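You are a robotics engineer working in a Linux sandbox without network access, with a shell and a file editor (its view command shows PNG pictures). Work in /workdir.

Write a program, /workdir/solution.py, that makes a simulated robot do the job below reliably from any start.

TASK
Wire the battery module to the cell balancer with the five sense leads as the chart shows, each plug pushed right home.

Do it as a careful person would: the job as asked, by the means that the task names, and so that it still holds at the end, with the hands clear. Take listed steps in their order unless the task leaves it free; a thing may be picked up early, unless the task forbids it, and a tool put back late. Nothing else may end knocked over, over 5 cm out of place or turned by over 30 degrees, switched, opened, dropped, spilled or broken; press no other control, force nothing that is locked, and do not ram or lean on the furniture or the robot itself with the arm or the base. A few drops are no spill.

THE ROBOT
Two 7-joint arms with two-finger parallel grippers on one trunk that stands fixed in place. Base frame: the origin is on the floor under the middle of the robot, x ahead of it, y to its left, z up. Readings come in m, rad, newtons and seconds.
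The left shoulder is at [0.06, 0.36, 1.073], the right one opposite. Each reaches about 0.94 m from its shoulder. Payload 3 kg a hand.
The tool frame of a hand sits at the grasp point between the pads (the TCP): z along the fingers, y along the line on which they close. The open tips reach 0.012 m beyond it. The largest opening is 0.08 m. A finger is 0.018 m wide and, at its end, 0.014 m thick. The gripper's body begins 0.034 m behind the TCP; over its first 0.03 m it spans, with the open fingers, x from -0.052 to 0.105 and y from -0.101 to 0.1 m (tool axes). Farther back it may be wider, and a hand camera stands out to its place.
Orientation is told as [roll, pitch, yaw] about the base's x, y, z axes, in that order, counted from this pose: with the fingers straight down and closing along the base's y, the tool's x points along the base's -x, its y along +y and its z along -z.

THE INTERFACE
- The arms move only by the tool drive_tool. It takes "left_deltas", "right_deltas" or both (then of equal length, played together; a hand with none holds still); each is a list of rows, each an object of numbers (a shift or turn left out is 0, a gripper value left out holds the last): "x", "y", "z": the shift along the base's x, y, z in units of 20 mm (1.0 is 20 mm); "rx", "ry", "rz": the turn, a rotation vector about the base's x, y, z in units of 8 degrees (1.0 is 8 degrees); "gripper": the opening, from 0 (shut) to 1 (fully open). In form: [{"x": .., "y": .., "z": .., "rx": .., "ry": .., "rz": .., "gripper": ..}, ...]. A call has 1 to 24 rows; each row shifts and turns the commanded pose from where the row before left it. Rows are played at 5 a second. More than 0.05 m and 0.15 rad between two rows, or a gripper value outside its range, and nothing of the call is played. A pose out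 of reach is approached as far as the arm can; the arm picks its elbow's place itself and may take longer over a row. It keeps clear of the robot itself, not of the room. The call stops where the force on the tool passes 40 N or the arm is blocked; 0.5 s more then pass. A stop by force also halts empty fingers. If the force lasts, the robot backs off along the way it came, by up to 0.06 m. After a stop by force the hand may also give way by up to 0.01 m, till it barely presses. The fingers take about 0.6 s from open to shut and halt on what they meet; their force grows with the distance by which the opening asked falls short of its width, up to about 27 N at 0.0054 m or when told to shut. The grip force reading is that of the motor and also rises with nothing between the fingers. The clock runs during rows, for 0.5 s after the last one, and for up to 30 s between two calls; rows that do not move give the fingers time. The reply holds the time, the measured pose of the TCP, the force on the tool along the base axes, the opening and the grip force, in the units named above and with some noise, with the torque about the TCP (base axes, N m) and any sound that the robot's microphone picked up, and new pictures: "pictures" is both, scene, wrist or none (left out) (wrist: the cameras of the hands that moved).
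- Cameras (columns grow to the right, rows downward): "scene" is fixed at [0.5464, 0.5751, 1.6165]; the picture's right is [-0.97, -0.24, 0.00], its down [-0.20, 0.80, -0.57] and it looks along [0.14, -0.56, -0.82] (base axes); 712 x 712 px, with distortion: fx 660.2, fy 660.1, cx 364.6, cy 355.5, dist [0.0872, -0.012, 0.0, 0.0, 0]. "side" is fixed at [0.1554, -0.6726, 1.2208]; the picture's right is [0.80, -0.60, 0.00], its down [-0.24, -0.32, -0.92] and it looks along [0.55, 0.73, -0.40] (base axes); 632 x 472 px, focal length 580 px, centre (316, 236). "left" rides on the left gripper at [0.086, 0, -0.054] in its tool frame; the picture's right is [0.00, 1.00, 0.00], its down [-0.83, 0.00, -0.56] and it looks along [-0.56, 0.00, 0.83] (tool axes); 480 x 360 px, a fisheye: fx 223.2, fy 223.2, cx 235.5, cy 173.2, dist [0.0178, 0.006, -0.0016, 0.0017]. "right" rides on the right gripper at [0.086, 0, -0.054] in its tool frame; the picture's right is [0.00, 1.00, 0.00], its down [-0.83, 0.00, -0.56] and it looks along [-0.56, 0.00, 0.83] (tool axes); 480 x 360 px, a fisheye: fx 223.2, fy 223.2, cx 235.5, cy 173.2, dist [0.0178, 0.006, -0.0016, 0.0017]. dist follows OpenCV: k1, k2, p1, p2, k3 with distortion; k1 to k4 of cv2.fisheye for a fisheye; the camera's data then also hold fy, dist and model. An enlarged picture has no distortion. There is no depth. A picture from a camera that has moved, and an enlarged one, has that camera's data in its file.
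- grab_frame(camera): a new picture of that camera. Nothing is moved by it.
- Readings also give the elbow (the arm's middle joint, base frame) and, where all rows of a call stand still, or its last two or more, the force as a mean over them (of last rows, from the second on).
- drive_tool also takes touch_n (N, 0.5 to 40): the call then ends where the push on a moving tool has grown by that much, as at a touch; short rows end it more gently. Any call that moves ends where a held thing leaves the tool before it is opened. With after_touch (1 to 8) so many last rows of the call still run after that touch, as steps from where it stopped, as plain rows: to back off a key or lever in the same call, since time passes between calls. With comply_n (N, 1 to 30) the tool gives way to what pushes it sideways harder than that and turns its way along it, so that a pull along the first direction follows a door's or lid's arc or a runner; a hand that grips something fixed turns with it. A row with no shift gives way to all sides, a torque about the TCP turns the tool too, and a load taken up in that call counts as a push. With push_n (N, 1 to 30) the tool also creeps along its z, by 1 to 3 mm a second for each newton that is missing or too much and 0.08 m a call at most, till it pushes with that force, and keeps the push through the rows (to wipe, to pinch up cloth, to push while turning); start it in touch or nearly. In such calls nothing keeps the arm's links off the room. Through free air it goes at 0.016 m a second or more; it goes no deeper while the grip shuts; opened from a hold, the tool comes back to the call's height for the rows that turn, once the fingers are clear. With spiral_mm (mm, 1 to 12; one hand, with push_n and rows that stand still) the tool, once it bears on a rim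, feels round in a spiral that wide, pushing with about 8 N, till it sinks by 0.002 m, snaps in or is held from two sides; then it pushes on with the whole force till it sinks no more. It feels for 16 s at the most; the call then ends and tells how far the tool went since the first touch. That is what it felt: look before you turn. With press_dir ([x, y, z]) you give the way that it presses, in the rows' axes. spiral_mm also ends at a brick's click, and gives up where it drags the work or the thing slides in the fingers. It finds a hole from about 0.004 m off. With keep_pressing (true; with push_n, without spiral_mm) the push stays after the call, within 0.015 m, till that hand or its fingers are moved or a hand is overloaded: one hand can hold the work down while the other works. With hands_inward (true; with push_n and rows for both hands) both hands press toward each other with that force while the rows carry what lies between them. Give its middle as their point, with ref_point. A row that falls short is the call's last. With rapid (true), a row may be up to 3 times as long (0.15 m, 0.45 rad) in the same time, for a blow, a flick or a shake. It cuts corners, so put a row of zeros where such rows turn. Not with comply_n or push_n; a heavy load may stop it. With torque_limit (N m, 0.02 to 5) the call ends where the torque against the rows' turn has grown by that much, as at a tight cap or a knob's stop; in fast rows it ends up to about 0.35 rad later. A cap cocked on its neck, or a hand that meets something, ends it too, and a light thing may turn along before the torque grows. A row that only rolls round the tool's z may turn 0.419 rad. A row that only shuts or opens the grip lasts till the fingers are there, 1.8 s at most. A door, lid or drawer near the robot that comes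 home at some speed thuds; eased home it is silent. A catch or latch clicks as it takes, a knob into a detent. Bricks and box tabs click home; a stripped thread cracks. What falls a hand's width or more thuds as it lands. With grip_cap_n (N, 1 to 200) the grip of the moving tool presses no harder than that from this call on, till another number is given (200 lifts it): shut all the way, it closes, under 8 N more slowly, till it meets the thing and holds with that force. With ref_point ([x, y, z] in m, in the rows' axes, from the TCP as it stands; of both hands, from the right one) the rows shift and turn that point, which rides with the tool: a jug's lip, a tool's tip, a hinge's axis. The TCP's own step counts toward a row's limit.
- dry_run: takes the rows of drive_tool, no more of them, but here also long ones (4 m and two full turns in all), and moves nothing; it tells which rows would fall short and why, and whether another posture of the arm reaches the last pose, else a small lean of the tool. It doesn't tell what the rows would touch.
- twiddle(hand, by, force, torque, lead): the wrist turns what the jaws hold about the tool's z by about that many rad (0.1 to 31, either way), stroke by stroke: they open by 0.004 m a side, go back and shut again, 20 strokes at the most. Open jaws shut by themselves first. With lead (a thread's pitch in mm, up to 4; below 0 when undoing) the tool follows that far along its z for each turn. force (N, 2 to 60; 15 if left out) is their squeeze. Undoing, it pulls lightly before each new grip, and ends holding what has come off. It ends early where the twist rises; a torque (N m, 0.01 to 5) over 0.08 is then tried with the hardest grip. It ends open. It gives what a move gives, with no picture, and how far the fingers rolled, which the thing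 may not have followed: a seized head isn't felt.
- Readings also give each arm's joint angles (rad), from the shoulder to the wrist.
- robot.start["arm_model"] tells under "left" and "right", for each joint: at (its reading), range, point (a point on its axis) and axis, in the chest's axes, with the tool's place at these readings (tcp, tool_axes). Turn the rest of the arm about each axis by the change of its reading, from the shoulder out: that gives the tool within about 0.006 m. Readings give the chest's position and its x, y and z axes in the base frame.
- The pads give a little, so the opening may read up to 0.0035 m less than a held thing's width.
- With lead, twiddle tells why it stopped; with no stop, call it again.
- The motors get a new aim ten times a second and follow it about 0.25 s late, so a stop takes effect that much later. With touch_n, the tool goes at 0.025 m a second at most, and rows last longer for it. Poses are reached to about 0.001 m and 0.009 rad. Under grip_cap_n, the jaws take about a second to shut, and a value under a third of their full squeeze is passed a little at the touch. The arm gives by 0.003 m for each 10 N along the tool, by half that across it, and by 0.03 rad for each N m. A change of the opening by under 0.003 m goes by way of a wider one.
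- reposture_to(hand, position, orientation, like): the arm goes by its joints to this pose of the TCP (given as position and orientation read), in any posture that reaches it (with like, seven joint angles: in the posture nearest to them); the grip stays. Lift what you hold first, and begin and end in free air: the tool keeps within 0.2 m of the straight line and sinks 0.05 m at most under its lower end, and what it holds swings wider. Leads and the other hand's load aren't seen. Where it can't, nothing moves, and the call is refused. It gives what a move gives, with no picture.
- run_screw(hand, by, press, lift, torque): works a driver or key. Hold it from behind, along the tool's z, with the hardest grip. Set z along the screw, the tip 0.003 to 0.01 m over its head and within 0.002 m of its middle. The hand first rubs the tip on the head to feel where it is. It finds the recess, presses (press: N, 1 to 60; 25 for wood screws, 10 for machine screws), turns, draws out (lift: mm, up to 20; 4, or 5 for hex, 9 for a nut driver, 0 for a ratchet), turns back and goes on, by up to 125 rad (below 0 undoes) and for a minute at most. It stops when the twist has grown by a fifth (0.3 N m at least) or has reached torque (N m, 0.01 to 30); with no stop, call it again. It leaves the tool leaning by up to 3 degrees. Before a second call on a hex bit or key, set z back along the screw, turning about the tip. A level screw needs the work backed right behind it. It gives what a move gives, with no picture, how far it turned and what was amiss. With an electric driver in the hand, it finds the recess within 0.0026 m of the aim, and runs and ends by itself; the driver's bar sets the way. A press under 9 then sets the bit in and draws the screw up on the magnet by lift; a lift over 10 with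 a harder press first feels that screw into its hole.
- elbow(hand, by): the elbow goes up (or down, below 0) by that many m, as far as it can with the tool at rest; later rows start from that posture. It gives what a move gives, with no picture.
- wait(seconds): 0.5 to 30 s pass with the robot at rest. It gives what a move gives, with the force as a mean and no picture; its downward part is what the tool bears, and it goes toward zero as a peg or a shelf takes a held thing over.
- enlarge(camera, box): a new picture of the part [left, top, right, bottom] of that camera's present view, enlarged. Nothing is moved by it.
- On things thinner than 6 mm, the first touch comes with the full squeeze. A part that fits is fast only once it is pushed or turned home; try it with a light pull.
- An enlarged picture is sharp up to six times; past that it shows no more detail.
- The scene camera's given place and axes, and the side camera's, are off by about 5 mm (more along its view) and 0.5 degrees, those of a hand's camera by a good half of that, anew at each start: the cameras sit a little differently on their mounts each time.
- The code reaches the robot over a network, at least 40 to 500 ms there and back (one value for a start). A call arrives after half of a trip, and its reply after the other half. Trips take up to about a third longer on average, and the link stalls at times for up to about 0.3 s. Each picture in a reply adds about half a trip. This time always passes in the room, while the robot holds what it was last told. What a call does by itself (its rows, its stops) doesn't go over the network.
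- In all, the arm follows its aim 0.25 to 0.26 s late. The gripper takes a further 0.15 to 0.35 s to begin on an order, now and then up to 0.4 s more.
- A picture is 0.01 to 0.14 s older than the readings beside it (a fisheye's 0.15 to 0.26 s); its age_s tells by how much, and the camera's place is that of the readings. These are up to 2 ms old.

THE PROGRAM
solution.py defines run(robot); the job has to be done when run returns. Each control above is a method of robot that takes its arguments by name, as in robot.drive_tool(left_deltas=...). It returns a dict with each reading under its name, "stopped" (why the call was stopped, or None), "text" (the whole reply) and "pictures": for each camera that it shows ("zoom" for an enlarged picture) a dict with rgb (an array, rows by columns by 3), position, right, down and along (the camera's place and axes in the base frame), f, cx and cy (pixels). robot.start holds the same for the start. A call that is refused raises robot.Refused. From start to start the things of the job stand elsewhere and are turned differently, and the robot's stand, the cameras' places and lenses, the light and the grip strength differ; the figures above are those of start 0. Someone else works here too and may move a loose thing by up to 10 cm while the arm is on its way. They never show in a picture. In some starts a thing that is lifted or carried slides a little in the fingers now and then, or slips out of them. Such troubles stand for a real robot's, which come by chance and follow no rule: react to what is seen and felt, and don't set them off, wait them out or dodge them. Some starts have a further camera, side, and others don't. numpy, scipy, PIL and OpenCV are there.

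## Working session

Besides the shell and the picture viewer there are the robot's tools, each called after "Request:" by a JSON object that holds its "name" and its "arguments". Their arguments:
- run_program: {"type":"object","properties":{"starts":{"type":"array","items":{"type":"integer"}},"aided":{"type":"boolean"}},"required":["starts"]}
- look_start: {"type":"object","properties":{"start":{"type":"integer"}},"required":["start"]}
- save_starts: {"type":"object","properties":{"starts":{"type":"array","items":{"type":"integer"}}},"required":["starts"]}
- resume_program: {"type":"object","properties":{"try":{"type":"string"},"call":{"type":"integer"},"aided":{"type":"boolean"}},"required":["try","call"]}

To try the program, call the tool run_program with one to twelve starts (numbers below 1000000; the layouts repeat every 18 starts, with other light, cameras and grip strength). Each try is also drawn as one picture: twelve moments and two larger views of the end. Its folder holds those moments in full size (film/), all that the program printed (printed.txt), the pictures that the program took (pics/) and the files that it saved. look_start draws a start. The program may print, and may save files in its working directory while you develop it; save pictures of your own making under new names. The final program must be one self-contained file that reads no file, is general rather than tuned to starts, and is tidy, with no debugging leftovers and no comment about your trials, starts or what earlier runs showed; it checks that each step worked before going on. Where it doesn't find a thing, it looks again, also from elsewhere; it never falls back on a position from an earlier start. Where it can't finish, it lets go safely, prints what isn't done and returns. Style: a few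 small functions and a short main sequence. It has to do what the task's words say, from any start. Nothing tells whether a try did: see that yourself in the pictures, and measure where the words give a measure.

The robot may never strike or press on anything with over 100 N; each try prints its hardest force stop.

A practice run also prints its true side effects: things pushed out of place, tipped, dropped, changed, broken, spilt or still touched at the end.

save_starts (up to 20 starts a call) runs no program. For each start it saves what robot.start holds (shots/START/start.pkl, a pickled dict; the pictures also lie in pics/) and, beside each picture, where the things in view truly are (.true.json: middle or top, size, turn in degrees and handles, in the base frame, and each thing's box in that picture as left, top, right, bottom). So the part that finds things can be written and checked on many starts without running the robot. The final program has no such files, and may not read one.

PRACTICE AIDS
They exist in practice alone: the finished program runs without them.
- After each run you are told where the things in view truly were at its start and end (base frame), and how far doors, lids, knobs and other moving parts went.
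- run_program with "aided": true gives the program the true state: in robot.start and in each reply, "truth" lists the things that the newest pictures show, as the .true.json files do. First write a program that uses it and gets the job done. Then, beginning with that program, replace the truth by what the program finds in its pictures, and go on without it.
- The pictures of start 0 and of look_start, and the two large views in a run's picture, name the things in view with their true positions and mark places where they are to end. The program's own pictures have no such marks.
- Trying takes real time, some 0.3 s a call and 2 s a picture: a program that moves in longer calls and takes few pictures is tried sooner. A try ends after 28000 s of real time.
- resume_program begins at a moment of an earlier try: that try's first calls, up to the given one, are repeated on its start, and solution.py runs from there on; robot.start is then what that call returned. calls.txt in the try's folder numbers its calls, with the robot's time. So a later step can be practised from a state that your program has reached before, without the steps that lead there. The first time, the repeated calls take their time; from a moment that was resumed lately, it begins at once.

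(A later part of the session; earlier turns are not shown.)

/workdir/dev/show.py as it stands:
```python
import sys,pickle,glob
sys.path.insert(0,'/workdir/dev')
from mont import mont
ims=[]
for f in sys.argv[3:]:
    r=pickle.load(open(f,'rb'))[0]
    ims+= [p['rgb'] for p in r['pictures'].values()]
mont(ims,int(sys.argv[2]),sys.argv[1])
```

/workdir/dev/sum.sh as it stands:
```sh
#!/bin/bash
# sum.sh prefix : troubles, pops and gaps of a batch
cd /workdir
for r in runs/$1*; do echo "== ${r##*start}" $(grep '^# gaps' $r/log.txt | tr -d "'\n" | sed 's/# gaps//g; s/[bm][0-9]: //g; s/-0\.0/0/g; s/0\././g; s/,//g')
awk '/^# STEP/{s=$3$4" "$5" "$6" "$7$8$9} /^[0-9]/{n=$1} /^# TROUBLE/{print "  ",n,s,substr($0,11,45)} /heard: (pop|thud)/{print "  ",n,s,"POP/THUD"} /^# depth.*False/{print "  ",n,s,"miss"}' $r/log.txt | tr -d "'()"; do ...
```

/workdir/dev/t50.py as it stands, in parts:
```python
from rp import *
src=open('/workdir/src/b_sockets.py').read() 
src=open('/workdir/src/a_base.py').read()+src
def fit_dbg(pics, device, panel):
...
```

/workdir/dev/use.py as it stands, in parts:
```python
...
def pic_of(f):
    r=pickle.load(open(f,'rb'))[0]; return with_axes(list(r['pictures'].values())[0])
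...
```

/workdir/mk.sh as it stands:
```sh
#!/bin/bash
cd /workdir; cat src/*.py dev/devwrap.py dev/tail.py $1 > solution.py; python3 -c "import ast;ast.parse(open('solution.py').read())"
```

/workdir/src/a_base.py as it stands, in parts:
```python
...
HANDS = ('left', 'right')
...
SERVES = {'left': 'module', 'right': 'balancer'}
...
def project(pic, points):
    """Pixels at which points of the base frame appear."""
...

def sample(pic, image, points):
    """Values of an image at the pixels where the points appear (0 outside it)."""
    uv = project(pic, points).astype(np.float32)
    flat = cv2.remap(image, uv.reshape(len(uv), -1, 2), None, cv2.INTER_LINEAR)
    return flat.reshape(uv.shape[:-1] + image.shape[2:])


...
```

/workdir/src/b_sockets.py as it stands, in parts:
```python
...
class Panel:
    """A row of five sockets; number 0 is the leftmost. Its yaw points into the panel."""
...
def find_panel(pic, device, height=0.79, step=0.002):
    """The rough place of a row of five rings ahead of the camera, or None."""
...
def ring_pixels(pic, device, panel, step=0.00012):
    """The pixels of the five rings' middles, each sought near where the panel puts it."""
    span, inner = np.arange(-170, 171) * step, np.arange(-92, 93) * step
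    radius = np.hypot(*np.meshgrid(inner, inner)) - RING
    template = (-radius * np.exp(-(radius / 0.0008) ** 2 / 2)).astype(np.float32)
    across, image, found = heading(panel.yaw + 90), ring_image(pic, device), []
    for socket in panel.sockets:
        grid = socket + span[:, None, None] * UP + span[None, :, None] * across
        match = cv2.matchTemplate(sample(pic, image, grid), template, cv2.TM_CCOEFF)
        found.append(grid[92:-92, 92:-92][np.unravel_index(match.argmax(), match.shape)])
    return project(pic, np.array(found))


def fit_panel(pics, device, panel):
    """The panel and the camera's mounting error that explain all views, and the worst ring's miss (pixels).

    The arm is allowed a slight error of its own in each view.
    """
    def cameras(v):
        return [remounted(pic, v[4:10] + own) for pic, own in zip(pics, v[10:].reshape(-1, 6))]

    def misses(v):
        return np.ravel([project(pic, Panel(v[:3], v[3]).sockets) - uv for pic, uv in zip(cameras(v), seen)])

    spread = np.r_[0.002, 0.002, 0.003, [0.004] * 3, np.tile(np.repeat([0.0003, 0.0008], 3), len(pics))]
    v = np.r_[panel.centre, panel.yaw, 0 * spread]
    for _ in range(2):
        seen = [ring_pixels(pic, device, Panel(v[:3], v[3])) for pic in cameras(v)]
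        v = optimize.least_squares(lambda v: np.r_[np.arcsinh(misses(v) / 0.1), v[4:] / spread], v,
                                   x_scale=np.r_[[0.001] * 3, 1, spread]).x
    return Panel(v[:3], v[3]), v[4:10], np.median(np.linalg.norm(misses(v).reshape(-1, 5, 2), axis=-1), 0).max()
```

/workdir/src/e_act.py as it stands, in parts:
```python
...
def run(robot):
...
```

```bash
cd /workdir; python3 - <<'E'
import re
p='src/a_base.py'; s=open(p).read()
s=s.replace('''def sample(pic, image, points):
    """Values of an image at the pixels where the points appear (0 outside it)."""
    uv = project(pic, points).astype(np.float32)
    flat = cv2.remap(image, uv.reshape(len(uv), -1, 2), None, cv2.INTER_LINEAR)
''','''def sample(pic, image, points, border=cv2.BORDER_CONSTANT):
    """Values of an image at the pixels where the points appear (by default 0 outside it)."""
    uv = project(pic, points).astype(np.float32)
    flat = cv2.remap(image, uv.reshape(len(uv), -1, 2), None, cv2.INTER_LINEAR, borderMode=border)
''')
open(p,'w').write(s)
E
grep -n "sample(pic, image, grid)" src/*.py; ls src; wc -l src/*
cat > dev/t51.py <<'E'
from t50 import *
def one(run):
    d='/workdir/runs/'+run
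    L=open(d+'/log.txt').read().split('\n')
    out=[]; last={h:[] for h in HANDS}
    for l in L:
        g=re.match(r'(\d+) enlarge (\w+)',l)
        if g: last[g[2]].append(int(g[1]))
        g=re.match(r'# (left|right) (\w+) Panel\(centre=array\(\[(.*?)\]\), yaw=(?:np.float64\()?(.*?)\)+ \[(.*?)\]',l)
        if g:
            pics=[pic_of(f'{d}/p{k:03d}.pkl') for k in last[g[1]][-3:]]
            p=Panel(np.array(g[3].split(','),float)+[0.003,0.003,0],float(g[4])+2)
            m=fit_dbg(pics,g[2],p)[2]
            out.append(f'{g[1][0]}{g[2][0]}:{(m>1).sum()}/{np.median(m,0).max():.2f}')
    return run[-8:]+' '+' '.join(out)
if __name__=='__main__':
    from multiprocessing import Pool
    cv2.setNumThreads(1)
    print(*Pool(2).map(one,sys.argv[1:],1),sep='\n')
E
cd dev; time python3 t51.py $(cd ../runs; ls -d 02[12]*) > /tmp/before.txt
sed -i 's/match = cv2.matchTemplate(sample(pic, image, grid), template/match = cv2.matchTemplate(sample(pic, image, grid, cv2.BORDER_REPLICATE), template/' ../src/*.py
python3 t51.py $(cd ../runs; ls -d 02[12]*) > /tmp/after.txt; paste /tmp/before.txt /tmp/after.txt
```

```text
src/b_sockets.py:50:        match = cv2.matchTemplate(sample(pic, image, grid), template, cv2.TM_CCOEFF)
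a_base.py
b_sockets.py
c_plugs.py
d_plan.py
e_act.py
  244 src/a_base.py
   74 src/b_sockets.py
  231 src/c_plugs.py
  229 src/d_plan.py
  376 src/e_act.py
 1154 total
start203 lm:0/0.10 rb:0/0.26	start203 lm:0/0.10 rb:0/0.18
start210 lm:0/0.01 rb:0/0.11 lb:0/0.09	start210 lm:0/0.01 rb:0/0.07 lb:0/0.20
start211 lm:0/0.26 rb:1/0.10	start211 lm:0/0.26 rb:0/0.19
start212 lm:0/0.06 rb:1/0.16	start212 lm:0/0.06 rb:4/1.50
start213 lm:0/0.24 rb:0/0.10	start213 lm:0/0.24 rb:0/0.03
start214 lm:0/0.02 rb:1/0.17	start214 lm:0/0.02 rb:0/0.21
start215 lm:0/0.15 rb:1/0.13 lb:0/0.13	start215 lm:0/0.15 rb:0/0.04 lb:0/0.12
start216 lm:0/0.06 rb:0/0.09	start216 lm:0/0.06 rb:0/0.24
start217 lm:0/0.08 rb:0/0.02 lb:0/0.13	start217 lm:0/0.08 rb:0/0.02 lb:0/0.13
start221 lm:0/0.06 rb:0/0.09	start221 lm:0/0.06 rb:0/0.19
start239 lm:0/0.10 rb:1/0.24	start239 lm:0/0.10 rb:0/0.26
start257 lm:0/0.12 rb:0/0.12	start257 lm:0/0.12 rb:0/0.26
start300 lm:0/0.22 rb:0/0.22 lb:1/0.23	start300 lm:0/0.22 rb:0/0.22 lb:0/0.23
start301 lm:0/0.14 rb:0/0.11	start301 lm:0/0.14 rb:0/0.11
start302 lm:0/0.04 rb:1/0.11	start302 lm:0/0.04 rb:0/0.07
start303 lm:0/0.17 rb:0/0.20	start303 lm:0/0.17 rb:0/0.20
start304 lm:0/0.13 rb:1/0.13	start304 lm:0/0.13 rb:0/0.10
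start305 lm:0/0.08 rb:1/0.10 lb:2/20.00 lm:0/0.18 rb:1/0.13 lb:2/19.98	start305 lm:0/0.08 rb:0/0.09 lb:0/0.01 lm:0/0.18 rb:0/0.25 lb:0/0.11
start306 lm:0/0.20 rb:0/0.01	start306 lm:0/0.20 rb:0/0.01
start307 lm:0/0.22 rb:0/0.06 lb:1/0.14	start307 lm:0/0.22 rb:0/0.07 lb:0/0.11
start308 lm:0/0.10 rb:0/0.26 lb:0/0.01	start308 lm:0/0.10 rb:0/0.26 lb:0/0.01
start309 lm:0/0.03 rb:0/0.13	start309 lm:0/0.03 rb:0/0.12
start310 lm:0/0.02 rb:0/0.11	start310 lm:0/0.02 rb:0/0.09
start311 lm:0/0.03 rb:0/0.02	start311 lm:0/0.03 rb:0/0.02
real	0m28.571s
user	0m45.727s
sys	0m8.076s
```

```bash
cd /workdir; dev/sum.sh 022
```

```text
== 300 {-.1 .4 0 .1 .6} {0 .4 .2 0 .1}
   157 balancer,0 plug_in left -28,18.0,-0.005 there is no room for the hand at the plug
   231 balancer,0 shift right -15,-42,0.004 a lead lies over the plug
== 301 {0 .3 .3 .1 0} {-.2 .1 .1 0 .1}
   229 module,3 plug_in left 0,18.0,-0.005 a lead lies over the plug
== 302 {.0 0 -.1 .0 .2} {-.2 .1 .2 0 .1}
== 303 {0 .1 .3 0 .1} {-.3 .3 .2 0 .3}
== 304 {.0 .4 .2 -.1 0} {0 .0 .1 .2 -.1}
== 305
   41  the sockets were not found
== 306 {0 .3 .2 .0 0} {0 .0 -.1 .1 .1}
== 307 {-.2 .2 0 .1 .4} {0 .3 .2 0 .0}
== 308 {.1 .7 0 -.1 .1} {0 .1 .1 -.1 .0} {.1 .9 -.1 0 .2} {0 .0 .3 -.1 .0}
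== 309 {-.1 .3 .2 .1 0} {.3 .3 0 -.2 .1}
   278 balancer,1 plug_in right 0,18.0,-0.005 a lead lies over the plug
== 310 {.2 .2 .4 -.1 -.1} {-.1 0 .0 .0 .3}
   206 balancer,1 shift left 0,18.0,-0.005 the plug is no longer where it was
   320 balancer,1 plug_in right 28,18.0,-0.005 a lead lies over the plug
== 311 {0 .3 .2 .1 -.2} {-.4 0 .2 .0 .2}
```

```bash
cd /workdir; grep -m8 'enlarge\|Panel' runs/021_start212/log.txt | cut -c1-200; python3 dev/show.py a.png 3 runs/021_start212/p0{06,09,12}.pkl; cd dev; cat > t52.py <<'E'
from t50 import *
d='/workdir/runs/021_start212'
L=open(d+'/log.txt').read().split('\n')
for l in L:
    g=re.match(r'# (right) (\w+) Panel\(centre=array\(\[(.*?)\]\), yaw=(?:np.float64\()?(.*?)\)+ \[(.*?)\]',l)
    if g:
        pics=[pic_of(f'{d}/p{k:03d}.pkl') for k in (6,9,12)]
        for off in [0.003,0.003,0],[0,0,0],[-0.003,-0.003,0],[0,0.003,0]:
            p=Panel(np.array(g[3].split(','),float)+off,float(g[4])+2)
            print(*fit_dbg(pics,g[2],p),sep='\n')
E
python3 t52.py
```

```text
5 enlarge left [160, 160, 327, 250]
6 enlarge right [147, 166, 302, 243]
8 enlarge left [132, 163, 307, 235]
9 enlarge right [156, 158, 342, 240]
11 enlarge left [140, 169, 291, 209]
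12 enlarge right [179, 169, 328, 209]
# left module Panel(centre=array([0.7732, 0.2255, 0.7903]), yaw=np.float64(0.21835118468027526)) [ 2.5123  2.0931 -0.2238  0.6867 -1.7839 -4.2485] 1
# right balancer Panel(centre=array([ 0.7727, -0.0727,  0.7896]), yaw=np.float64(-0.07929501014047506)) [ 2.2136  2.6932  5.4919 -4.3046  3.5573  1.2496] 1
Panel(centre=array([ 0.773, -0.073,  0.789]), yaw=np.float64(0.04573377607524116))
[ 1.709  2.014  5.851 -5.818  6.076 -1.411]
[[0.244 0.047 0.159 0.058 0.049]
 [0.075 0.131 2.278 1.197 7.383]
 [0.114 0.084 0.035 0.431 1.497]]
Panel(centre=array([ 0.773, -0.073,  0.79 ]), yaw=np.float64(-0.07841566360885507))
[ 2.053  3.111  5.338 -3.845  3.708  1.371]
[[0.015 0.074 0.01  0.041 0.014]
 [0.046 0.076 0.015 0.026 0.022]
 [0.058 0.241 0.041 0.124 0.018]]
Panel(centre=array([ 0.773, -0.073,  0.79 ]), yaw=np.float64(-0.15137196935672878))
[ 1.74   3.045  5.333 -3.744  4.193  1.989]
[[0.167 0.097 0.046 0.227 0.085]
 [0.05  0.024 0.041 0.017 0.039]
 [0.058 0.279 0.045 0.223 0.015]]
Panel(centre=array([ 0.773, -0.073,  0.79 ]), yaw=np.float64(-0.21933993417656067))
[ 1.278  2.983  5.33  -4.098  5.013  2.67 ]
[[0.116 0.134 0.07  0.093 0.08 ]
 [0.338 0.086 0.059 0.111 0.089]
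 [0.064 0.154 0.037 0.204 0.059]]
```

View /workdir/view/a.png

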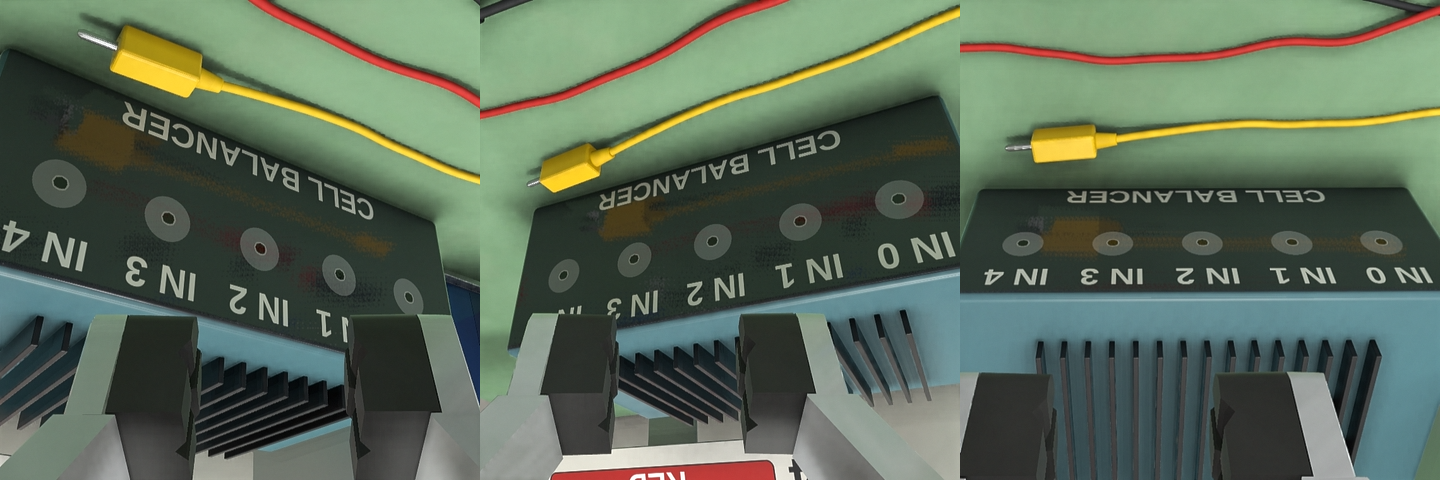

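```bash
cd /workdir; sed -i 's/    for _ in range(2):\n        seen = /XX/' src/b_sockets.py; python3 - <<'E'
p='/workdir/src/b_sockets.py'; s=open(p).read()
s=s.replace('''    for _ in range(2):
        seen = [ring''','''    for _ in range(3):
        seen = [ring''')
open(p,'w').write(s)
E
cat > dev/t53.py <<'E'
from rp import *
def one(run):
    d='/workdir/runs/'+run
    L=open(d+'/log.txt').read().split('\n')
    out=[]; last={h:[] for h in HANDS}; rng=np.random.default_rng(1); first={}
    for l in L:
        g=re.match(r'(\d+) enlarge (\w+)',l)
        if g: last[g[2]].append(int(g[1]))
        g=re.match(r'(\d+) grab_frame (\w+)',l)
        if g: first[g[2]]=int(g[1])
        g=re.match(r'# (left|right) (\w+) Panel\(centre=array\(\[(.*?)\]\), yaw=(?:np.float64\()?(.*?)\)+ \[(.*?)\]',l)
        if g:
            pics=[pic_of(f'{d}/p{k:03d}.pkl') for k in last[g[1]][-3:]]
            c=np.array(g[3].split(','),float)
            p=find_panel(pic_of(f'{d}/p{first[g[1]]:03d}.pkl'),g[2]) if SERVES[g[1]]==g[2] else Panel(c,0)
            r=[fit_panel(pics,g[2],Panel(p.centre+o,p.yaw+y)) for o,y in [([0,0,0],0)]+[(rng.normal(0,0.003,3)*[1,1,0.5],rng.normal(0,1.5)) for _ in range(4)]]
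            out.append(f'{g[1][0]}{g[2][0]}{((p.centre-c)[:2]*1e3).round().astype(int)}:'+','.join('.' if x[2]<0.4 else f'{x[2]:.1f}' for x in r)+f' {1e3*np.ptp([x[0].centre for x in r],axis=0).max():.1f}')
    return run[-3:]+' '+' | '.join(out)
if __name__=='__main__':
    from multiprocessing import Pool
    cv2.setNumThreads(1)
    print(*Pool(2).map(one,sys.argv[1:],1),sep='\n')
E
cd dev; time python3 t53.py $(cd ../runs; ls -d 02[12]*)
```

```text
203 lm[-6 -2]:.,.,.,.,. 0.5 | rb[-7 -5]:.,.,.,.,. 0.5
210 lm[5 1]:.,.,.,.,. 0.7 | rb[-1 -3]:.,.,.,.,. 0.5 | lb[0 0]:.,.,.,.,. 0.3
211 lm[ 8 -4]:.,.,.,.,. 0.4 | rb[-8 -5]:.,.,.,.,. 0.3
212 lm[-4 -2]:.,.,.,.,. 0.3 | rb[-10  -5]:.,.,.,.,. 0.4
213 lm[-5  0]:.,.,.,.,. 0.4 | rb[ 0 -5]:.,.,.,.,. 0.4
214 lm[-4  2]:.,.,.,.,. 0.5 | rb[-6 -1]:.,.,.,.,. 0.4
215 lm[ 0 -3]:.,.,.,.,. 0.4 | rb[5 0]:.,.,.,.,. 0.4 | lb[0 0]:.,.,.,.,. 0.6
216 lm[ 3 -1]:.,.,.,.,. 0.5 | rb[ 0 -4]:.,.,.,.,. 0.5
217 lm[-1 -2]:.,.,.,.,. 0.4 | rb[-4 -2]:.,.,.,.,. 0.5 | lb[0 0]:.,.,.,.,. 0.3
221 lm[-1  0]:.,.,.,.,. 0.4 | rb[-2 -1]:.,.,.,.,. 0.2
239 lm[ 4 -2]:.,.,.,.,. 0.4 | rb[-5  0]:.,.,.,.,. 0.6
257 lm[-6 -2]:.,.,.,.,. 0.4 | rb[ 0 -6]:.,.,.,.,. 0.5
300 lm[-1 -1]:.,.,.,.,. 0.5 | rb[ 0 -2]:.,.,.,.,. 0.4 | lb[0 0]:.,.,.,.,. 0.5
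301 lm[-6  1]:.,.,.,.,. 0.5 | rb[-5 -1]:.,.,.,.,. 0.2
302 lm[-7  0]:.,.,.,.,. 0.4 | rb[-8  0]:.,.,.,.,. 0.4
303 lm[ 0 -2]:.,.,.,.,. 0.3 | rb[-1  0]:.,.,.,.,. 0.6
304 lm[-3 -2]:.,.,.,.,. 0.3 | rb[ 2 -7]:.,.,.,.,. 0.5
305 lm[-2  4]:.,.,.,.,. 0.2 | rb[-1  3]:.,.,.,.,. 0.4 | lb[0 0]:.,.,.,.,. 0.6 | lm[-1  4]:.,.,.,.,. 0.3 | rb[-2  0]:.,.,.,.,. 0.5 | lb[0 0]:.,.,.,.,. 0.4
306 lm[ 0 -4]:.,.,.,.,. 0.3 | rb[2 0]:.,.,.,.,. 0.4
307 lm[-1  0]:.,.,.,.,. 0.6 | rb[-2  2]:.,.,.,.,. 0.5 | lb[0 0]:.,.,.,.,. 0.4
308 lm[ 1 -1]:.,.,.,.,. 0.4 | rb[4 1]:.,.,.,.,. 0.6 | lb[0 0]:.,.,.,.,. 0.4
309 lm[2 0]:.,.,.,.,. 0.4 | rb[-8 -5]:.,.,.,.,. 0.2
310 lm[-3  1]:.,.,.,.,. 0.2 | rb[-2 -4]:.,.,.,.,. 0.6
311 lm[ 1 -2]:.,.,.,.,. 0.4 | rb[0 0]:.,.,.,.,. 0.5
real	3m29.196s
user	5m19.693s
sys	1m3.369s
```

```bash
cd /workdir; cat src/c_plugs.py
```

```text
# ---------------------------------------------------------------- colours and the chart

def ramp(value, low, high):
    return np.clip((value - low) / (high - low), 0, 1).astype(np.float32)


def tints(rgb):
    """Redness and blueness against green, and brightness, all as logarithms."""
    r, g, b = np.moveaxis(np.log(rgb.astype(np.float32) + 6), -1, 0)
    return r - g, b - g, np.log(rgb.mean(-1, dtype=np.float32) + 6)


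def colour_maps(pic):
    """For each lead colour, how much (0 to 1) each pixel has it, judged against the mat around it."""
    red, blue, light = tints(cv2.GaussianBlur(pic['rgb'], (0, 0), 0.6))
    mat = np.log(MAT[[0, 2]])
    for reach in (0.25, 0.12, 0.08):
        on_mat = (np.hypot(red - mat[0], blue - mat[1]) < reach) & (red + blue < -0.25)
        if on_mat.any():
            mat = np.median(red[on_mat]), np.median(blue[on_mat])
    usual = np.median(light[on_mat] if on_mat.any() else light)
    weight = (on_mat & (light > usual - 0.6)).astype(np.float32)
    total, count = (cv2.blur(layer, (91, 91)) for layer in ((light - usual) * weight, weight))
    red, blue, light = red - mat[0], blue - mat[1], light - usual - total / (count + 0.02)
    plain = ramp(np.maximum(abs(red - blue), red - 0.15), 0.45, 0.25)
    grey = ramp(np.minimum(red, blue + 0.03), 0.05, 0.14)
    return {'black': np.maximum(ramp(light, -0.4, -0.85), grey * ramp(light, 0.2, 0)) * plain,
            'white': grey * ramp(light, -0.45, -0.25) * plain,
            'yellow': ramp(red - blue, 0.3, 0.85) * ramp(-blue, 0.05, 0.2) * ramp(red + blue, 0.6, 0.3),
            'blue': ramp(blue - red, 0.25, 0.65),
            'red': ramp(red, 0.33, 0.72) * ramp(red + blue, 0.3, 0.6),
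            'mat': ramp(np.hypot(red, blue), 0.18, 0.1)}


def coloured(pic):
    """The picture with its colour maps, these kept to the bench: the floor is as grey as some plugs."""
    maps = colour_maps(pic)
    mat, bench = ndimage.binary_opening(maps['mat'] > 0.7, iterations=3), np.zeros_like(maps['mat'])
    if mat.any():
        cv2.fillConvexPoly(bench, cv2.convexHull(np.argwhere(mat.T)), 1)
    return {**pic, 'maps': {name: share * bench for name, share in maps.items()}, 'bench': bench}


def read_chart(pic, distance=0.5):
    """The colours of the chart's rows from the top down, or None. The yellow bar gives their shape."""
    maps, best = colour_maps(pic), (0.4, None)
    plain = 1 - np.max([maps[colour] for colour in COLOURS[2:]], 0)
    blobs, count = ndimage.label(ndimage.binary_fill_holes(maps['yellow'] > 0.5))
    for blob in range(1, count + 1):
        v, u = np.nonzero(blobs == blob)
        if not 400 < len(u) < 20000:
            continue
        light = tints(pic['rgb'])[2]
        light -= np.median(light[v, u])
        maps.update(black=ramp(light, -0.4, -0.7) * plain, white=ramp(light, 0.05, 0.2) * plain)
        rays = np.column_stack([(u - pic['cx']) / pic['f'], (v - pic['cy']) / pic['f'], u * 0 + 1]) @ pic['axes'].T
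        bar = pic['position'] + rays * distance / rays[:, :1]
        midline = abs(bar[:, 2] - np.polyval(np.polyfit(bar[:, 1], bar[:, 2], 1), bar[:, 1])) < 0.002
        for pitch in np.arange(0.02, 0.06, 0.001):
            rows = bar + np.arange(4, -5, -1)[:, None, None] * pitch * UP
            on_paper = ramp(np.median(sample(pic, light, rows[:, midline] - pitch / 2 * UP), 1), 0.05, 0.2)
            lettered = sample(pic, light, rows).std(1) > 0.08
            share = np.array([sample(pic, maps[colour], rows).mean(1) * on_paper * lettered for colour in COLOURS]).T
            for five in (share[first:first + 5] for first in range(5)):
                if len(set(five.argmax(1))) == 5 and five.max(1).min() > best[0]:
                    best = (five.max(1).min(), [COLOURS[i] for i in five.argmax(1)])
    return best[1]


# ---------------------------------------------------------------- plugs

@dataclass
class Plug:
    """A plug's colour, the middle of its body, the way that its pin points, how much lies over it
    and how badly its outline fits the pictures."""
    colour: str
    centre: np.ndarray
    yaw: float
    rise: float = 0.0
    roll: float = 0.0
    cover: float = 0.0
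    mismatch: float = 0.0

    def at(self, offset):
        return self.centre + np.asarray(offset) @ frame(self.yaw, self.rise).T

    @property
    def parts(self):
        """The cores of its body and of the sleeve behind it, without their rounded skin."""
        c, s, _ = heading(self.roll)
        return self.at(CUBE * (BODY - 2 * ROUND) @ [[1, 0, 0], [0, c, s], [0, -s, c]]), self.at(SLEEVE)


def in_sight(pic, points, solids):
    """Which points the camera sees against the bench, past the fingers or between them, clear of the solids."""
    right, down, along = np.moveaxis((points - pic['position']) @ pic['axes'], -1, 0)
    seen = (sample(pic, pic['bench'], points) > 0.99) & ((down < 0.25 * along) | (abs(right) < 0.03 * along))
    for solid in solids:
        seen &= ~solid.hides(pic['position'], points)
    return seen


class Window:
    """What a picture shows of a plug's colour, on a plane through the plug that faces the camera."""
    GRID = np.mgrid[-45:46, -45:46].reshape(2, -1).T * 0.0008

    def __init__(self, pic, plug, solids):
        self.eye, ray = pic['position'], plug.centre - pic['position']
        self.depth = np.linalg.norm(ray)
        self.axes = frame(np.degrees(np.arctan2(ray[1], ray[0])), np.degrees(np.arcsin(ray[2] / self.depth)))
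        self.blur = max(0.0007, 1.2 * self.depth / pic['f'])
        behind = self.eye + 1.5 * (ray + self.GRID @ self.axes[:, 1:].T)
        shares = np.array([sample(pic, pic['maps'][colour], behind) for colour in COLOURS])
        self.shown = shares[COLOURS.index(plug.colour)]
        self.foreign = shares.max(0) - self.shown
        hidden = np.maximum(0.6 * shares[0], shares[1:].max(0)) - self.shown    # black may be a mere shadow
        self.weight = in_sight(pic, behind, solids) * (1 - hidden.clip(0))

    def outside(self, plug, cells=slice(None)):
        """How far the cells lie outside the outlines of the plug's body and of its sleeve."""
        distances = []
        for corners in plug.parts:
            seen = (corners - self.eye) @ self.axes
            seen = seen[:, 1:] * self.depth / seen[:, :1]
            hull = seen[cv2.convexHull(seen.astype(np.float32), returnPoints=False).ravel()]
            normals = (np.roll(hull, -1, 0) - hull) @ [[0, -1], [1, 0]]
            normals /= np.linalg.norm(normals, axis=1, keepdims=True) + 1e-12
            distances.append((normals @ self.GRID[cells].T - (hull * normals).sum(1)[:, None]).max(0))
        return np.array(distances) - ROUND

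    def misses(self, plug, cells, swell):
        drawn = 0.5 - 0.5 * np.tanh((self.outside(plug, cells).min(0) - swell) / self.blur)
        return (drawn - self.shown[cells]) * self.weight[cells]


def fit_plug(pics, plug, spread, solids):
    """The plug moved, within a spread (along, across, up, yaw, rise, roll), till its outline fits."""
    def moved(v):
        v = v[:6] * spread
        return Plug(plug.colour, plug.at(v[:3]), wrap(plug.yaw + v[3]), plug.rise + v[4], plug.roll + v[5])

    def misses(v):
        return np.concatenate([w.misses(moved(v), cells, v[6] * 0.0002) for w, cells in zip(windows, near)] + [v])

    windows, v = [Window(pic, plug, solids) for pic in pics], np.zeros(7)
    for band in (0.008, 0.004):
        near = [np.flatnonzero(window.outside(moved(v))[0] < band) for window in windows]
        fit = optimize.least_squares(misses, v, method='lm', max_nfev=70)
        v = fit.x
    found, counted = moved(v), sum(np.sum(w.weight[cells] ** 2) for w, cells in zip(windows, near))
    found.cover = min(np.average(w.foreign, weights=(w.outside(found).min(0) < -0.0005) + 1e-9) for w in windows)
    found.mismatch = np.sqrt((np.sum(fit.fun[:-7] ** 2) + 5) / (counted + 5))
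    return found


def best_fit(pics, guesses, spread, solids, worst=0.3):
    """The best of the fits from several guesses, or None if none is good."""
    found = min((fit_plug(pics, guess, spread, solids) for guess in guesses), key=lambda plug: plug.mismatch)
    return found if found.mismatch < worst else None


def pin_down(pics, plug, top, solids):
    """The plug's whole pose from close pictures taken from two sides, or None if it is not there."""
    grid = np.mgrid[-0.04:0.04:0.002, -0.04:0.04:0.002, 0.007:0.05:0.003].reshape(3, 40, -1).T + [*plug.centre[:2], top]
    score = -8 * np.linalg.norm(grid - plug.centre, axis=-1)
    for pic in pics:
        width = 0.005 * pic['f'] / np.linalg.norm(plug.centre - pic['position'])
        score += sample(pic, cv2.GaussianBlur(pic['maps'][plug.colour], (0, 0), width), grid)
    thickest = grid[np.unravel_index(score.argmax(), score.shape)]
    guesses = [plug] + [Plug(plug.colour, thickest, plug.yaw, 0, roll) for roll in (0, 60, -60)]
    return best_fit(pics, guesses, [0.008, 0.008, 0.004, 15, 6, 20], solids)


def held_plug(pic, usual):
    """The plug in the fingers, from where the mat shows between them, above its nose and below its rear."""
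    mat, steps, across = colour_maps(pic)['mat'], np.arange(-0.008, 0.016, 0.0002), np.arange(-0.012, 0.012, 0.0002)
    lines = sample(pic, mat, usual.at([[[0, y, z] for y in across] for z in np.arange(0.009, 0.022, 0.001)])) > 0.5
    aside = np.median([across[gap].mean() for gap in lines if 0.009 < gap.sum() * 0.0002 < 0.015] or [0])

    def edge(x, y, way):
        line = usual.at([[x, y + aside, way * (BODY[1 if usual.roll else 2] / 2 + step)] for step in steps])
        return steps[np.argmax(np.r_[sample(pic, mat, line)[:-1], 1] > 0.5)]

    nose, rear = edge(0.0145, 0, 1), -min(edge(-0.0145, y, -1) for y in (-0.004, 0.004))
    if max(abs(nose), abs(rear)) > 0.012:
        nose = rear = 0
    return replace(usual, centre=usual.at([0, aside, (nose + rear) / 2]), rise=usual.rise + np.degrees((nose - rear) / 0.024))


def tail(pic, image, plug):
    """How plainly a sleeve and a lead leave the plug's rear (0 to 2)."""
    sleeve = plug.at(np.outer(np.linspace(-0.019, -0.026, 8), [1, 0, 0]))
    fan = sleeve[-1] + np.array([np.outer(np.linspace(0.004, 0.024, 12), -heading(plug.yaw + turn) - 0.1 * UP)
                                 for turn in range(-48, 49, 6)])
    return sample(pic, image, sleeve).mean() + sample(pic, image, fan).mean(1).max()


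def patches_like_plugs(footprint, step):
    """Cells of a view from above where a body-sized patch stands alone, each with its direction."""
    cells, scores = np.mgrid[-10:11, -10:11] * step, []
    for yaw in range(0, 180, 15):
        along, across = abs(np.tensordot(frame(yaw)[:2, :2].T, cells, 1))
        body, sides = (along < 0.013) & (across < 0.0045), (along < 0.013) & (abs(across - 0.012) < 0.002)
        scores.append(cv2.filter2D(footprint, -1, body / body.sum() - 1.2 * sides / sides.sum()))
    score, best = np.max(scores, 0), np.argmax(scores, 0)
    peaks = np.argwhere((score > 0.45) & (score == ndimage.maximum_filter(score, 13))).tolist()
    return [(i, j, 15 * best[i, j]) for i, j in sorted(peaks, key=lambda peak: -score[tuple(peak)])[:4]]


def find_plugs(pic, middle, size, solids, step=0.002):
    """The plugs that lie on a patch of the bench."""
    xs, ys = (np.arange(-half, half, step) for half in np.divide(size, 2))
    grid = middle + np.stack(np.meshgrid(xs, ys, [0.0], indexing='ij'), -1)[:, :, 0]
    seen, found = in_sight(pic, grid + 0.007 * UP, solids), []
    for colour in COLOURS:
        image = np.maximum(pic['maps'][colour], 0.6 * (1 - pic['bench']))    # a lead may run on beyond the bench
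        footprint = np.minimum(*(sample(pic, image, grid + z * UP) for z in (0.002, 0.013))) * seen
        for i, j, yaw in patches_like_plugs(footprint, step):
            plug = Plug(colour, grid[i, j] + BODY[2] / 2 * UP, yaw)
            for _ in range(2):
                ways = [Plug(colour, plug.centre, plug.yaw + turn) for turn in (0, 180)]
                tails = [tail(pic, image, way) for way in ways]
                plug = fit_plug([pic], ways[np.argmax(tails)], [0.005, 0.005, 0.0003, 15, 1, 3], solids)
            if (plug.mismatch < 0.27 and min(tails) < min(1.4, max(tails) - 0.3)
                    and all(solid.distance(plug.centre) > 0.007 for solid in solids)):
                found.append(plug)
    plugs = []
    for plug in sorted(found, key=lambda plug: plug.mismatch):
        if all(np.linalg.norm(other.centre - plug.centre) > 0.011 for other in plugs):
            plugs.append(plug)
    return plugs
```

```bash
cd /workdir; cat src/d_plan.py; ./mk.sh
```

```text
# ---------------------------------------------------------------- what is known of the bench

@dataclass
class Bench:
    """Each hand measures the panels that it serves, for each arm has small errors of its own."""
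    panels: dict = field(default_factory=dict)      # (hand, device): Panel
    chart: list = field(default_factory=list)       # the colour for each socket number
    home: set = field(default_factory=set)          # (device, number) of the plugs that are in
    loose: list = field(default_factory=list)       # the plugs that were seen lying about
    ends: dict = field(default_factory=dict)        # (device, number): the loose plug meant for it
    last: dict = field(default_factory=dict)        # (device, number): where that plug was last seen
    covered: set = field(default_factory=set)       # (device, number) of the plugs seen under another lead
    views: list = field(default_factory=list)
    tries: Counter = field(default_factory=Counter)     # (action, socket): how often it was begun
    failed: Counter = field(default_factory=Counter)    # (colour, hand, style of grasp): how often it failed

    def panel(self, device, hand=None):
        return self.panels.get((hand, device)) or self.panels[SERVED_BY[device], device]

    def top(self, hand):
        return self.panel(SERVES[hand]).centre[2] - SOCKET_HEIGHT

    @property
    def front(self):
        """The x of the panels' faces."""
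        return min(self.panel(device).sockets[:, 0].min() for device in SHAPES)

    @property
    def middle(self):
        """The y halfway between the devices."""
        return np.mean([self.panel(device).centre[1] for device in SHAPES])

    @property
    def devices(self):
        return [Solid(self.panel(d).centre, self.panel(d).yaw, *box) for d in SHAPES for box in SHAPES[d]]

    def solids(self, columns=False):
        """The devices and the plugs that are in; as columns, these also fill the room under them."""
        low, high = (-0.043, -0.007, -0.05 if columns else -0.007), (0, 0.007, 0.007)
        return self.devices + [Solid(self.panel(d).socket(n), self.panel(d).yaw, low, high) for d, n in self.home]

    def shows(self, name, points):
        """How far each point on the bench was seen to have a lead's colour, or to be bare mat (0 to 1)."""
        return np.max([sample(pic, pic['maps'][name], points) for pic in self.views], 0)


# ---------------------------------------------------------------- planning

@dataclass
class Grasp:
    """A hand's place at a plug, and how far the hand is turned from the plug."""
    hand: str
    place: np.ndarray
    opening: float
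    turn: float
    style: tuple


@lru_cache
def hand_points(opening):
    """Points on the fingers and on the rest of the hand, in the tool's axes."""
    def skin(low, high, step):
        grid = np.stack(np.meshgrid(*(np.linspace(a, b, int((b - a) / step) + 2) for a, b in zip(low, high))), -1)
        return grid[((grid == low) | (grid == high)).any(-1)]

    finger = np.vstack([skin((-0.009, 0, -0.006), (0.009, 0.014, 0.012), 0.004),
                        skin((-0.01, 0, -0.034), (0.01, 0.024, -0.006), 0.008)]) + [0, opening / 2, 0]
    return np.vstack([finger, finger * [1, -1, 1], *(skin(*box, 0.012) for box in HAND_BOXES)])


def clearance(place, opening, solids):
    points = place[:3] + hand_points(opening) @ (frame(*place[3:]) @ DOWN).T
    return min((solid.distance(points).min() for solid in solids), default=1.0)


def in_reach(hand, place, spare=0.01):
    """Whether the arm gets there without being stretched straight or winding its wrist to the stop."""
    fingers = frame(*place[3:]) @ -UP
    arm = place[:3] - 0.21 * fingers - SHOULDER * [1, SIDE[hand], 1]
    along = arm @ fingers
    stretch = np.hypot(np.linalg.norm(arm - along * fingers) - 0.088, along)
    wrist = SIDE[hand] * (place[3] - np.degrees(np.arctan2(arm[1], arm[0])))
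    return stretch < 0.72 - spare and -170 < wrist < 143 - place[4] / 2


def usual_hold(place, roll=0):
    """The plug as it should lie in the fingers of a hand at that place."""
    at_tcp = Plug('', place[:3], place[3], place[4] - TILT, roll)
    return replace(at_tcp, centre=at_tcp.at([BEHIND, 0, BODY[2] / 2 - grasp_height(TILT)]))


def socket_place(panel, number, gap, hold=None):
    """The hand's place with the plug's pin on the socket's axis and its body this far from the panel.

    hold is a place of the hand and the plug as it was seen in the fingers there.
    """
    place, plug = hold or (np.zeros(5), usual_hold(np.zeros(5)))
    tilt = np.clip(place[4] - plug.rise, 9, 26)
    pin = (plug.at([BODY[0] / 2 + PIN, 0, 0]) - place[:3]) @ frame(*place[3:])
    tcp = panel.socket(number) - (gap - PIN) * heading(panel.yaw) - frame(panel.yaw, tilt) @ pin
    return np.array([*tcp, panel.yaw, tilt])


def grasp_height(tilt):
    """The TCP's height over the bench when the fingertips leave their gap."""
    return TIP_GAP + np.array([0.012, 0.009]) @ abs(heading(tilt)[:2])


def grasps(bench, plug, hand, styles):
    """The ways, of those styles (twist, tilt, shift), in which the hand can come down on the plug."""
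    fixed = bench.solids(columns=True)
    others = [Solid(other.centre, other.yaw, (-0.026, -0.006, -0.05), (0.024, 0.006, 0.007))
              for other in bench.loose if 0.011 < np.linalg.norm(other.centre - plug.centre) < 0.15]
    width = max(BODY[1:] @ abs(heading(plug.roll)[:2]), BODY[1])
    for style in sorted(styles, key=lambda style: bench.failed[plug.colour, hand, style]):
        twist, tilt, shift = style
        turn = 180 * round(twist / 180)
        level, askew, _ = abs(heading(twist - turn))
        cornerwise = askew > 0.6
        opening = round(min((width + 0.024 * askew) / level + 0.01, 0.05), 3)
        yaw = plug.yaw + twist
        tcp = plug.at([shift, 0, grasp_height(tilt) - BODY[2] / 2])
        tcp += np.tan(np.radians(tilt)) * 0.01 * (heading(plug.yaw + turn) - heading(yaw))
        tilt = np.clip(tilt + np.clip(plug.rise, -10, 10) * heading(twist)[0], -42, 28)
        height = max(tcp[2] - 0.003, bench.top(hand) + grasp_height(tilt)) - 0.002 * cornerwise
        place = np.array([*tcp[:2], height, wrap(yaw), tilt])
        if (in_reach(hand, place) and clearance(place, opening, fixed) > 0.004
                and clearance(place, opening, others) > 0):
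            yield Grasp(hand, place, opening, twist, style)


def hands_for(bench, device, number):
    """The hands that can work at a socket."""
    return [hand for hand in (SERVED_BY[device], OTHER[SERVED_BY[device]]) if (hand, device) in bench.panels
            and in_reach(hand, socket_place(bench.panel(device), number, 0), 0.025)]


def direct_grasp(bench, plug, socket):
    """A grasp from which the plug can go straight into its socket, or None."""
    return next((grasp for hand in hands_for(bench, *socket) for grasp in grasps(bench, plug, hand, PLUGGING)), None)


def seated_grasp(bench, socket):
    """The grasp of a plug that is in its socket."""
    hand = hands_for(bench, *socket)[0]
    return Grasp(hand, socket_place(bench.panel(socket[0], hand), socket[1], 0.002), OPENING + 0.002, 0, PLUGGING[0])


def any_grasp(bench, plug):
    """A grasp that is good for carrying, or None."""
    hands = sorted(HANDS, key=lambda hand: -SIDE[hand] * plug.centre[1])
    return next((grasp for hand in hands for grasp in grasps(bench, plug, hand, CARRYING)), None)


def open_ends(bench):
    """The loose plug meant for each empty socket, as far as it has been seen."""
    ends = {}
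    for number, colour in enumerate(bench.chart):
        empty = [(device, number) for device in SHAPES if (device, number) not in bench.home]
        plugs = sorted((plug for plug in bench.loose if plug.colour == colour), key=lambda plug: plug.mismatch)
        plugs = sorted(plugs[:len(empty)], key=lambda plug: -plug.centre[1])
        if len(plugs) == 1 and plugs[0].centre[1] < bench.middle:
            empty.reverse()
        ends.update(zip(empty, plugs))
    return ends


def mate(socket):
    """The socket for the other end of the lead."""
    return SERVES[OTHER[SERVED_BY[socket[0]]]], socket[1]


def far_end(bench, socket):
    """Where the other end of a socket's lead is. One that was never seen is taken to lie under its socket."""
    device, number = mate(socket)
    at = bench.panel(device).socket(number)
    if (device, number) in bench.home:
        return at - [0.06, 0, 0]
    return bench.last.get((device, number), at - [0.015, 0, SOCKET_HEIGHT])


def distance_to_line(point, a, b):
    share = np.clip((point - a)[:2] @ (b - a)[:2] / ((b - a)[:2] @ (b - a)[:2] + 1e-9), 0, 1)
    return np.linalg.norm((a + share * (b - a) - point)[:2])


def free_spot(bench, socket, grasp, anchor, tug=0.0):
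    """A place for the hand at which the held plug comes to lie on bare mat, ready to be plugged in, with its
    lead stretched out from the anchor (which is drawn along by tug) and not across other plugs."""
    hand, (_, tilt, shift), spots = grasp.hand, grasp.style, []
    span, longest = (0.4, 0.45) if mate(socket) in bench.home else (LEAD - 0.01 + tug, LEAD + 0.15)
    patch = np.stack(np.mgrid[-0.04:0.031:0.005, -0.03:0.031:0.004, 0:1], -1).reshape(-1, 3) * [1, 1, 0]
    weight = np.exp(-(patch[:, 0] / 0.025) ** 2 - (patch[:, 1] / 0.015) ** 2)
    for out, aside, turn in product(np.arange(0.124, 0.21, 0.008), np.arange(0.2, longest, 0.015), (0, 20, 40)):
        centre = np.array([bench.front - out, anchor[1] + SIDE[SERVED_BY[socket[0]]] * aside, bench.top(hand)])
        chord = np.degrees(np.arctan2(*(centre - anchor)[1::-1]))
        plug = Plug('', centre + BODY[2] / 2 * UP, np.sign(chord) * (min(abs(chord), 95) - turn))
        place = np.array([*plug.at([shift, 0, grasp_height(tilt) - BODY[2] / 2]), wrap(plug.yaw + grasp.turn), tilt])
        if in_reach(hand, place):
            clutter = 1 - np.average(bench.shows('mat', plug.at(patch - BODY[2] / 2 * UP)), weights=weight)
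            off_bench = 1 - bench.shows('mat', centre - [0.05, 0, 0] + patch * [0.1, 2, 0]).max()
            crowding = sum(max(0, 0.06 - np.linalg.norm(other.centre - centre))
                           + max(0, 0.02 - distance_to_line(other.centre, centre, anchor)) for other in bench.loose)
            slack = span - np.linalg.norm(centre - anchor)
            cost = 3 * clutter + 2 * off_bench + 30 * crowding + max(15 * slack, -8 * slack) + turn / 80
            spots.append((cost, plug, place))
    hands = hands_for(bench, *socket)
    for _, plug, place in sorted(spots, key=lambda spot: spot[0]):
        if (clearance(place, OPENING, bench.solids()) > 0.005 and any(
                in_reach(hand, again.place, 0.025) for hand in hands for again in grasps(bench, plug, hand, PLUGGING[:1]))):
            return place
    raise Trouble('there is no place to lay the plug')


def haul_route(bench, grasp, far):
    """Places, high over the bench, that draw the far plug away from the devices; and where it then lies."""
    side, goal = np.sign(grasp.place[1] - far[1]), min(bench.front - (0.16 if bench.home else 0.1), far[0] - 0.03)
    for span in np.arange(0.22, 0.45, 0.03):
        end, x = far[:2].copy(), goal - 0.12
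        tcp = np.array([x, end[1] + side * np.sqrt(max(span ** 2 - (end[0] - x) ** 2, 0))])
        route = [tcp.copy()]
        while end[0] > goal:
            tcp[1] += side * 0.005
            end = tcp + (end - tcp) * min(1, span / np.linalg.norm(end - tcp))
        height = bench.top(grasp.hand) + np.sqrt((LEAD - 0.03) ** 2 - span ** 2)
        route = [np.array([*at, height, wrap(side * 70 + grasp.turn), min(grasp.place[4], 0)]) for at in route + [tcp]]
        if all(in_reach(grasp.hand, place, 0.025) for place in route):
            return route, np.array([*end, far[2]])
    raise Trouble('the lead cannot be drawn out')
```

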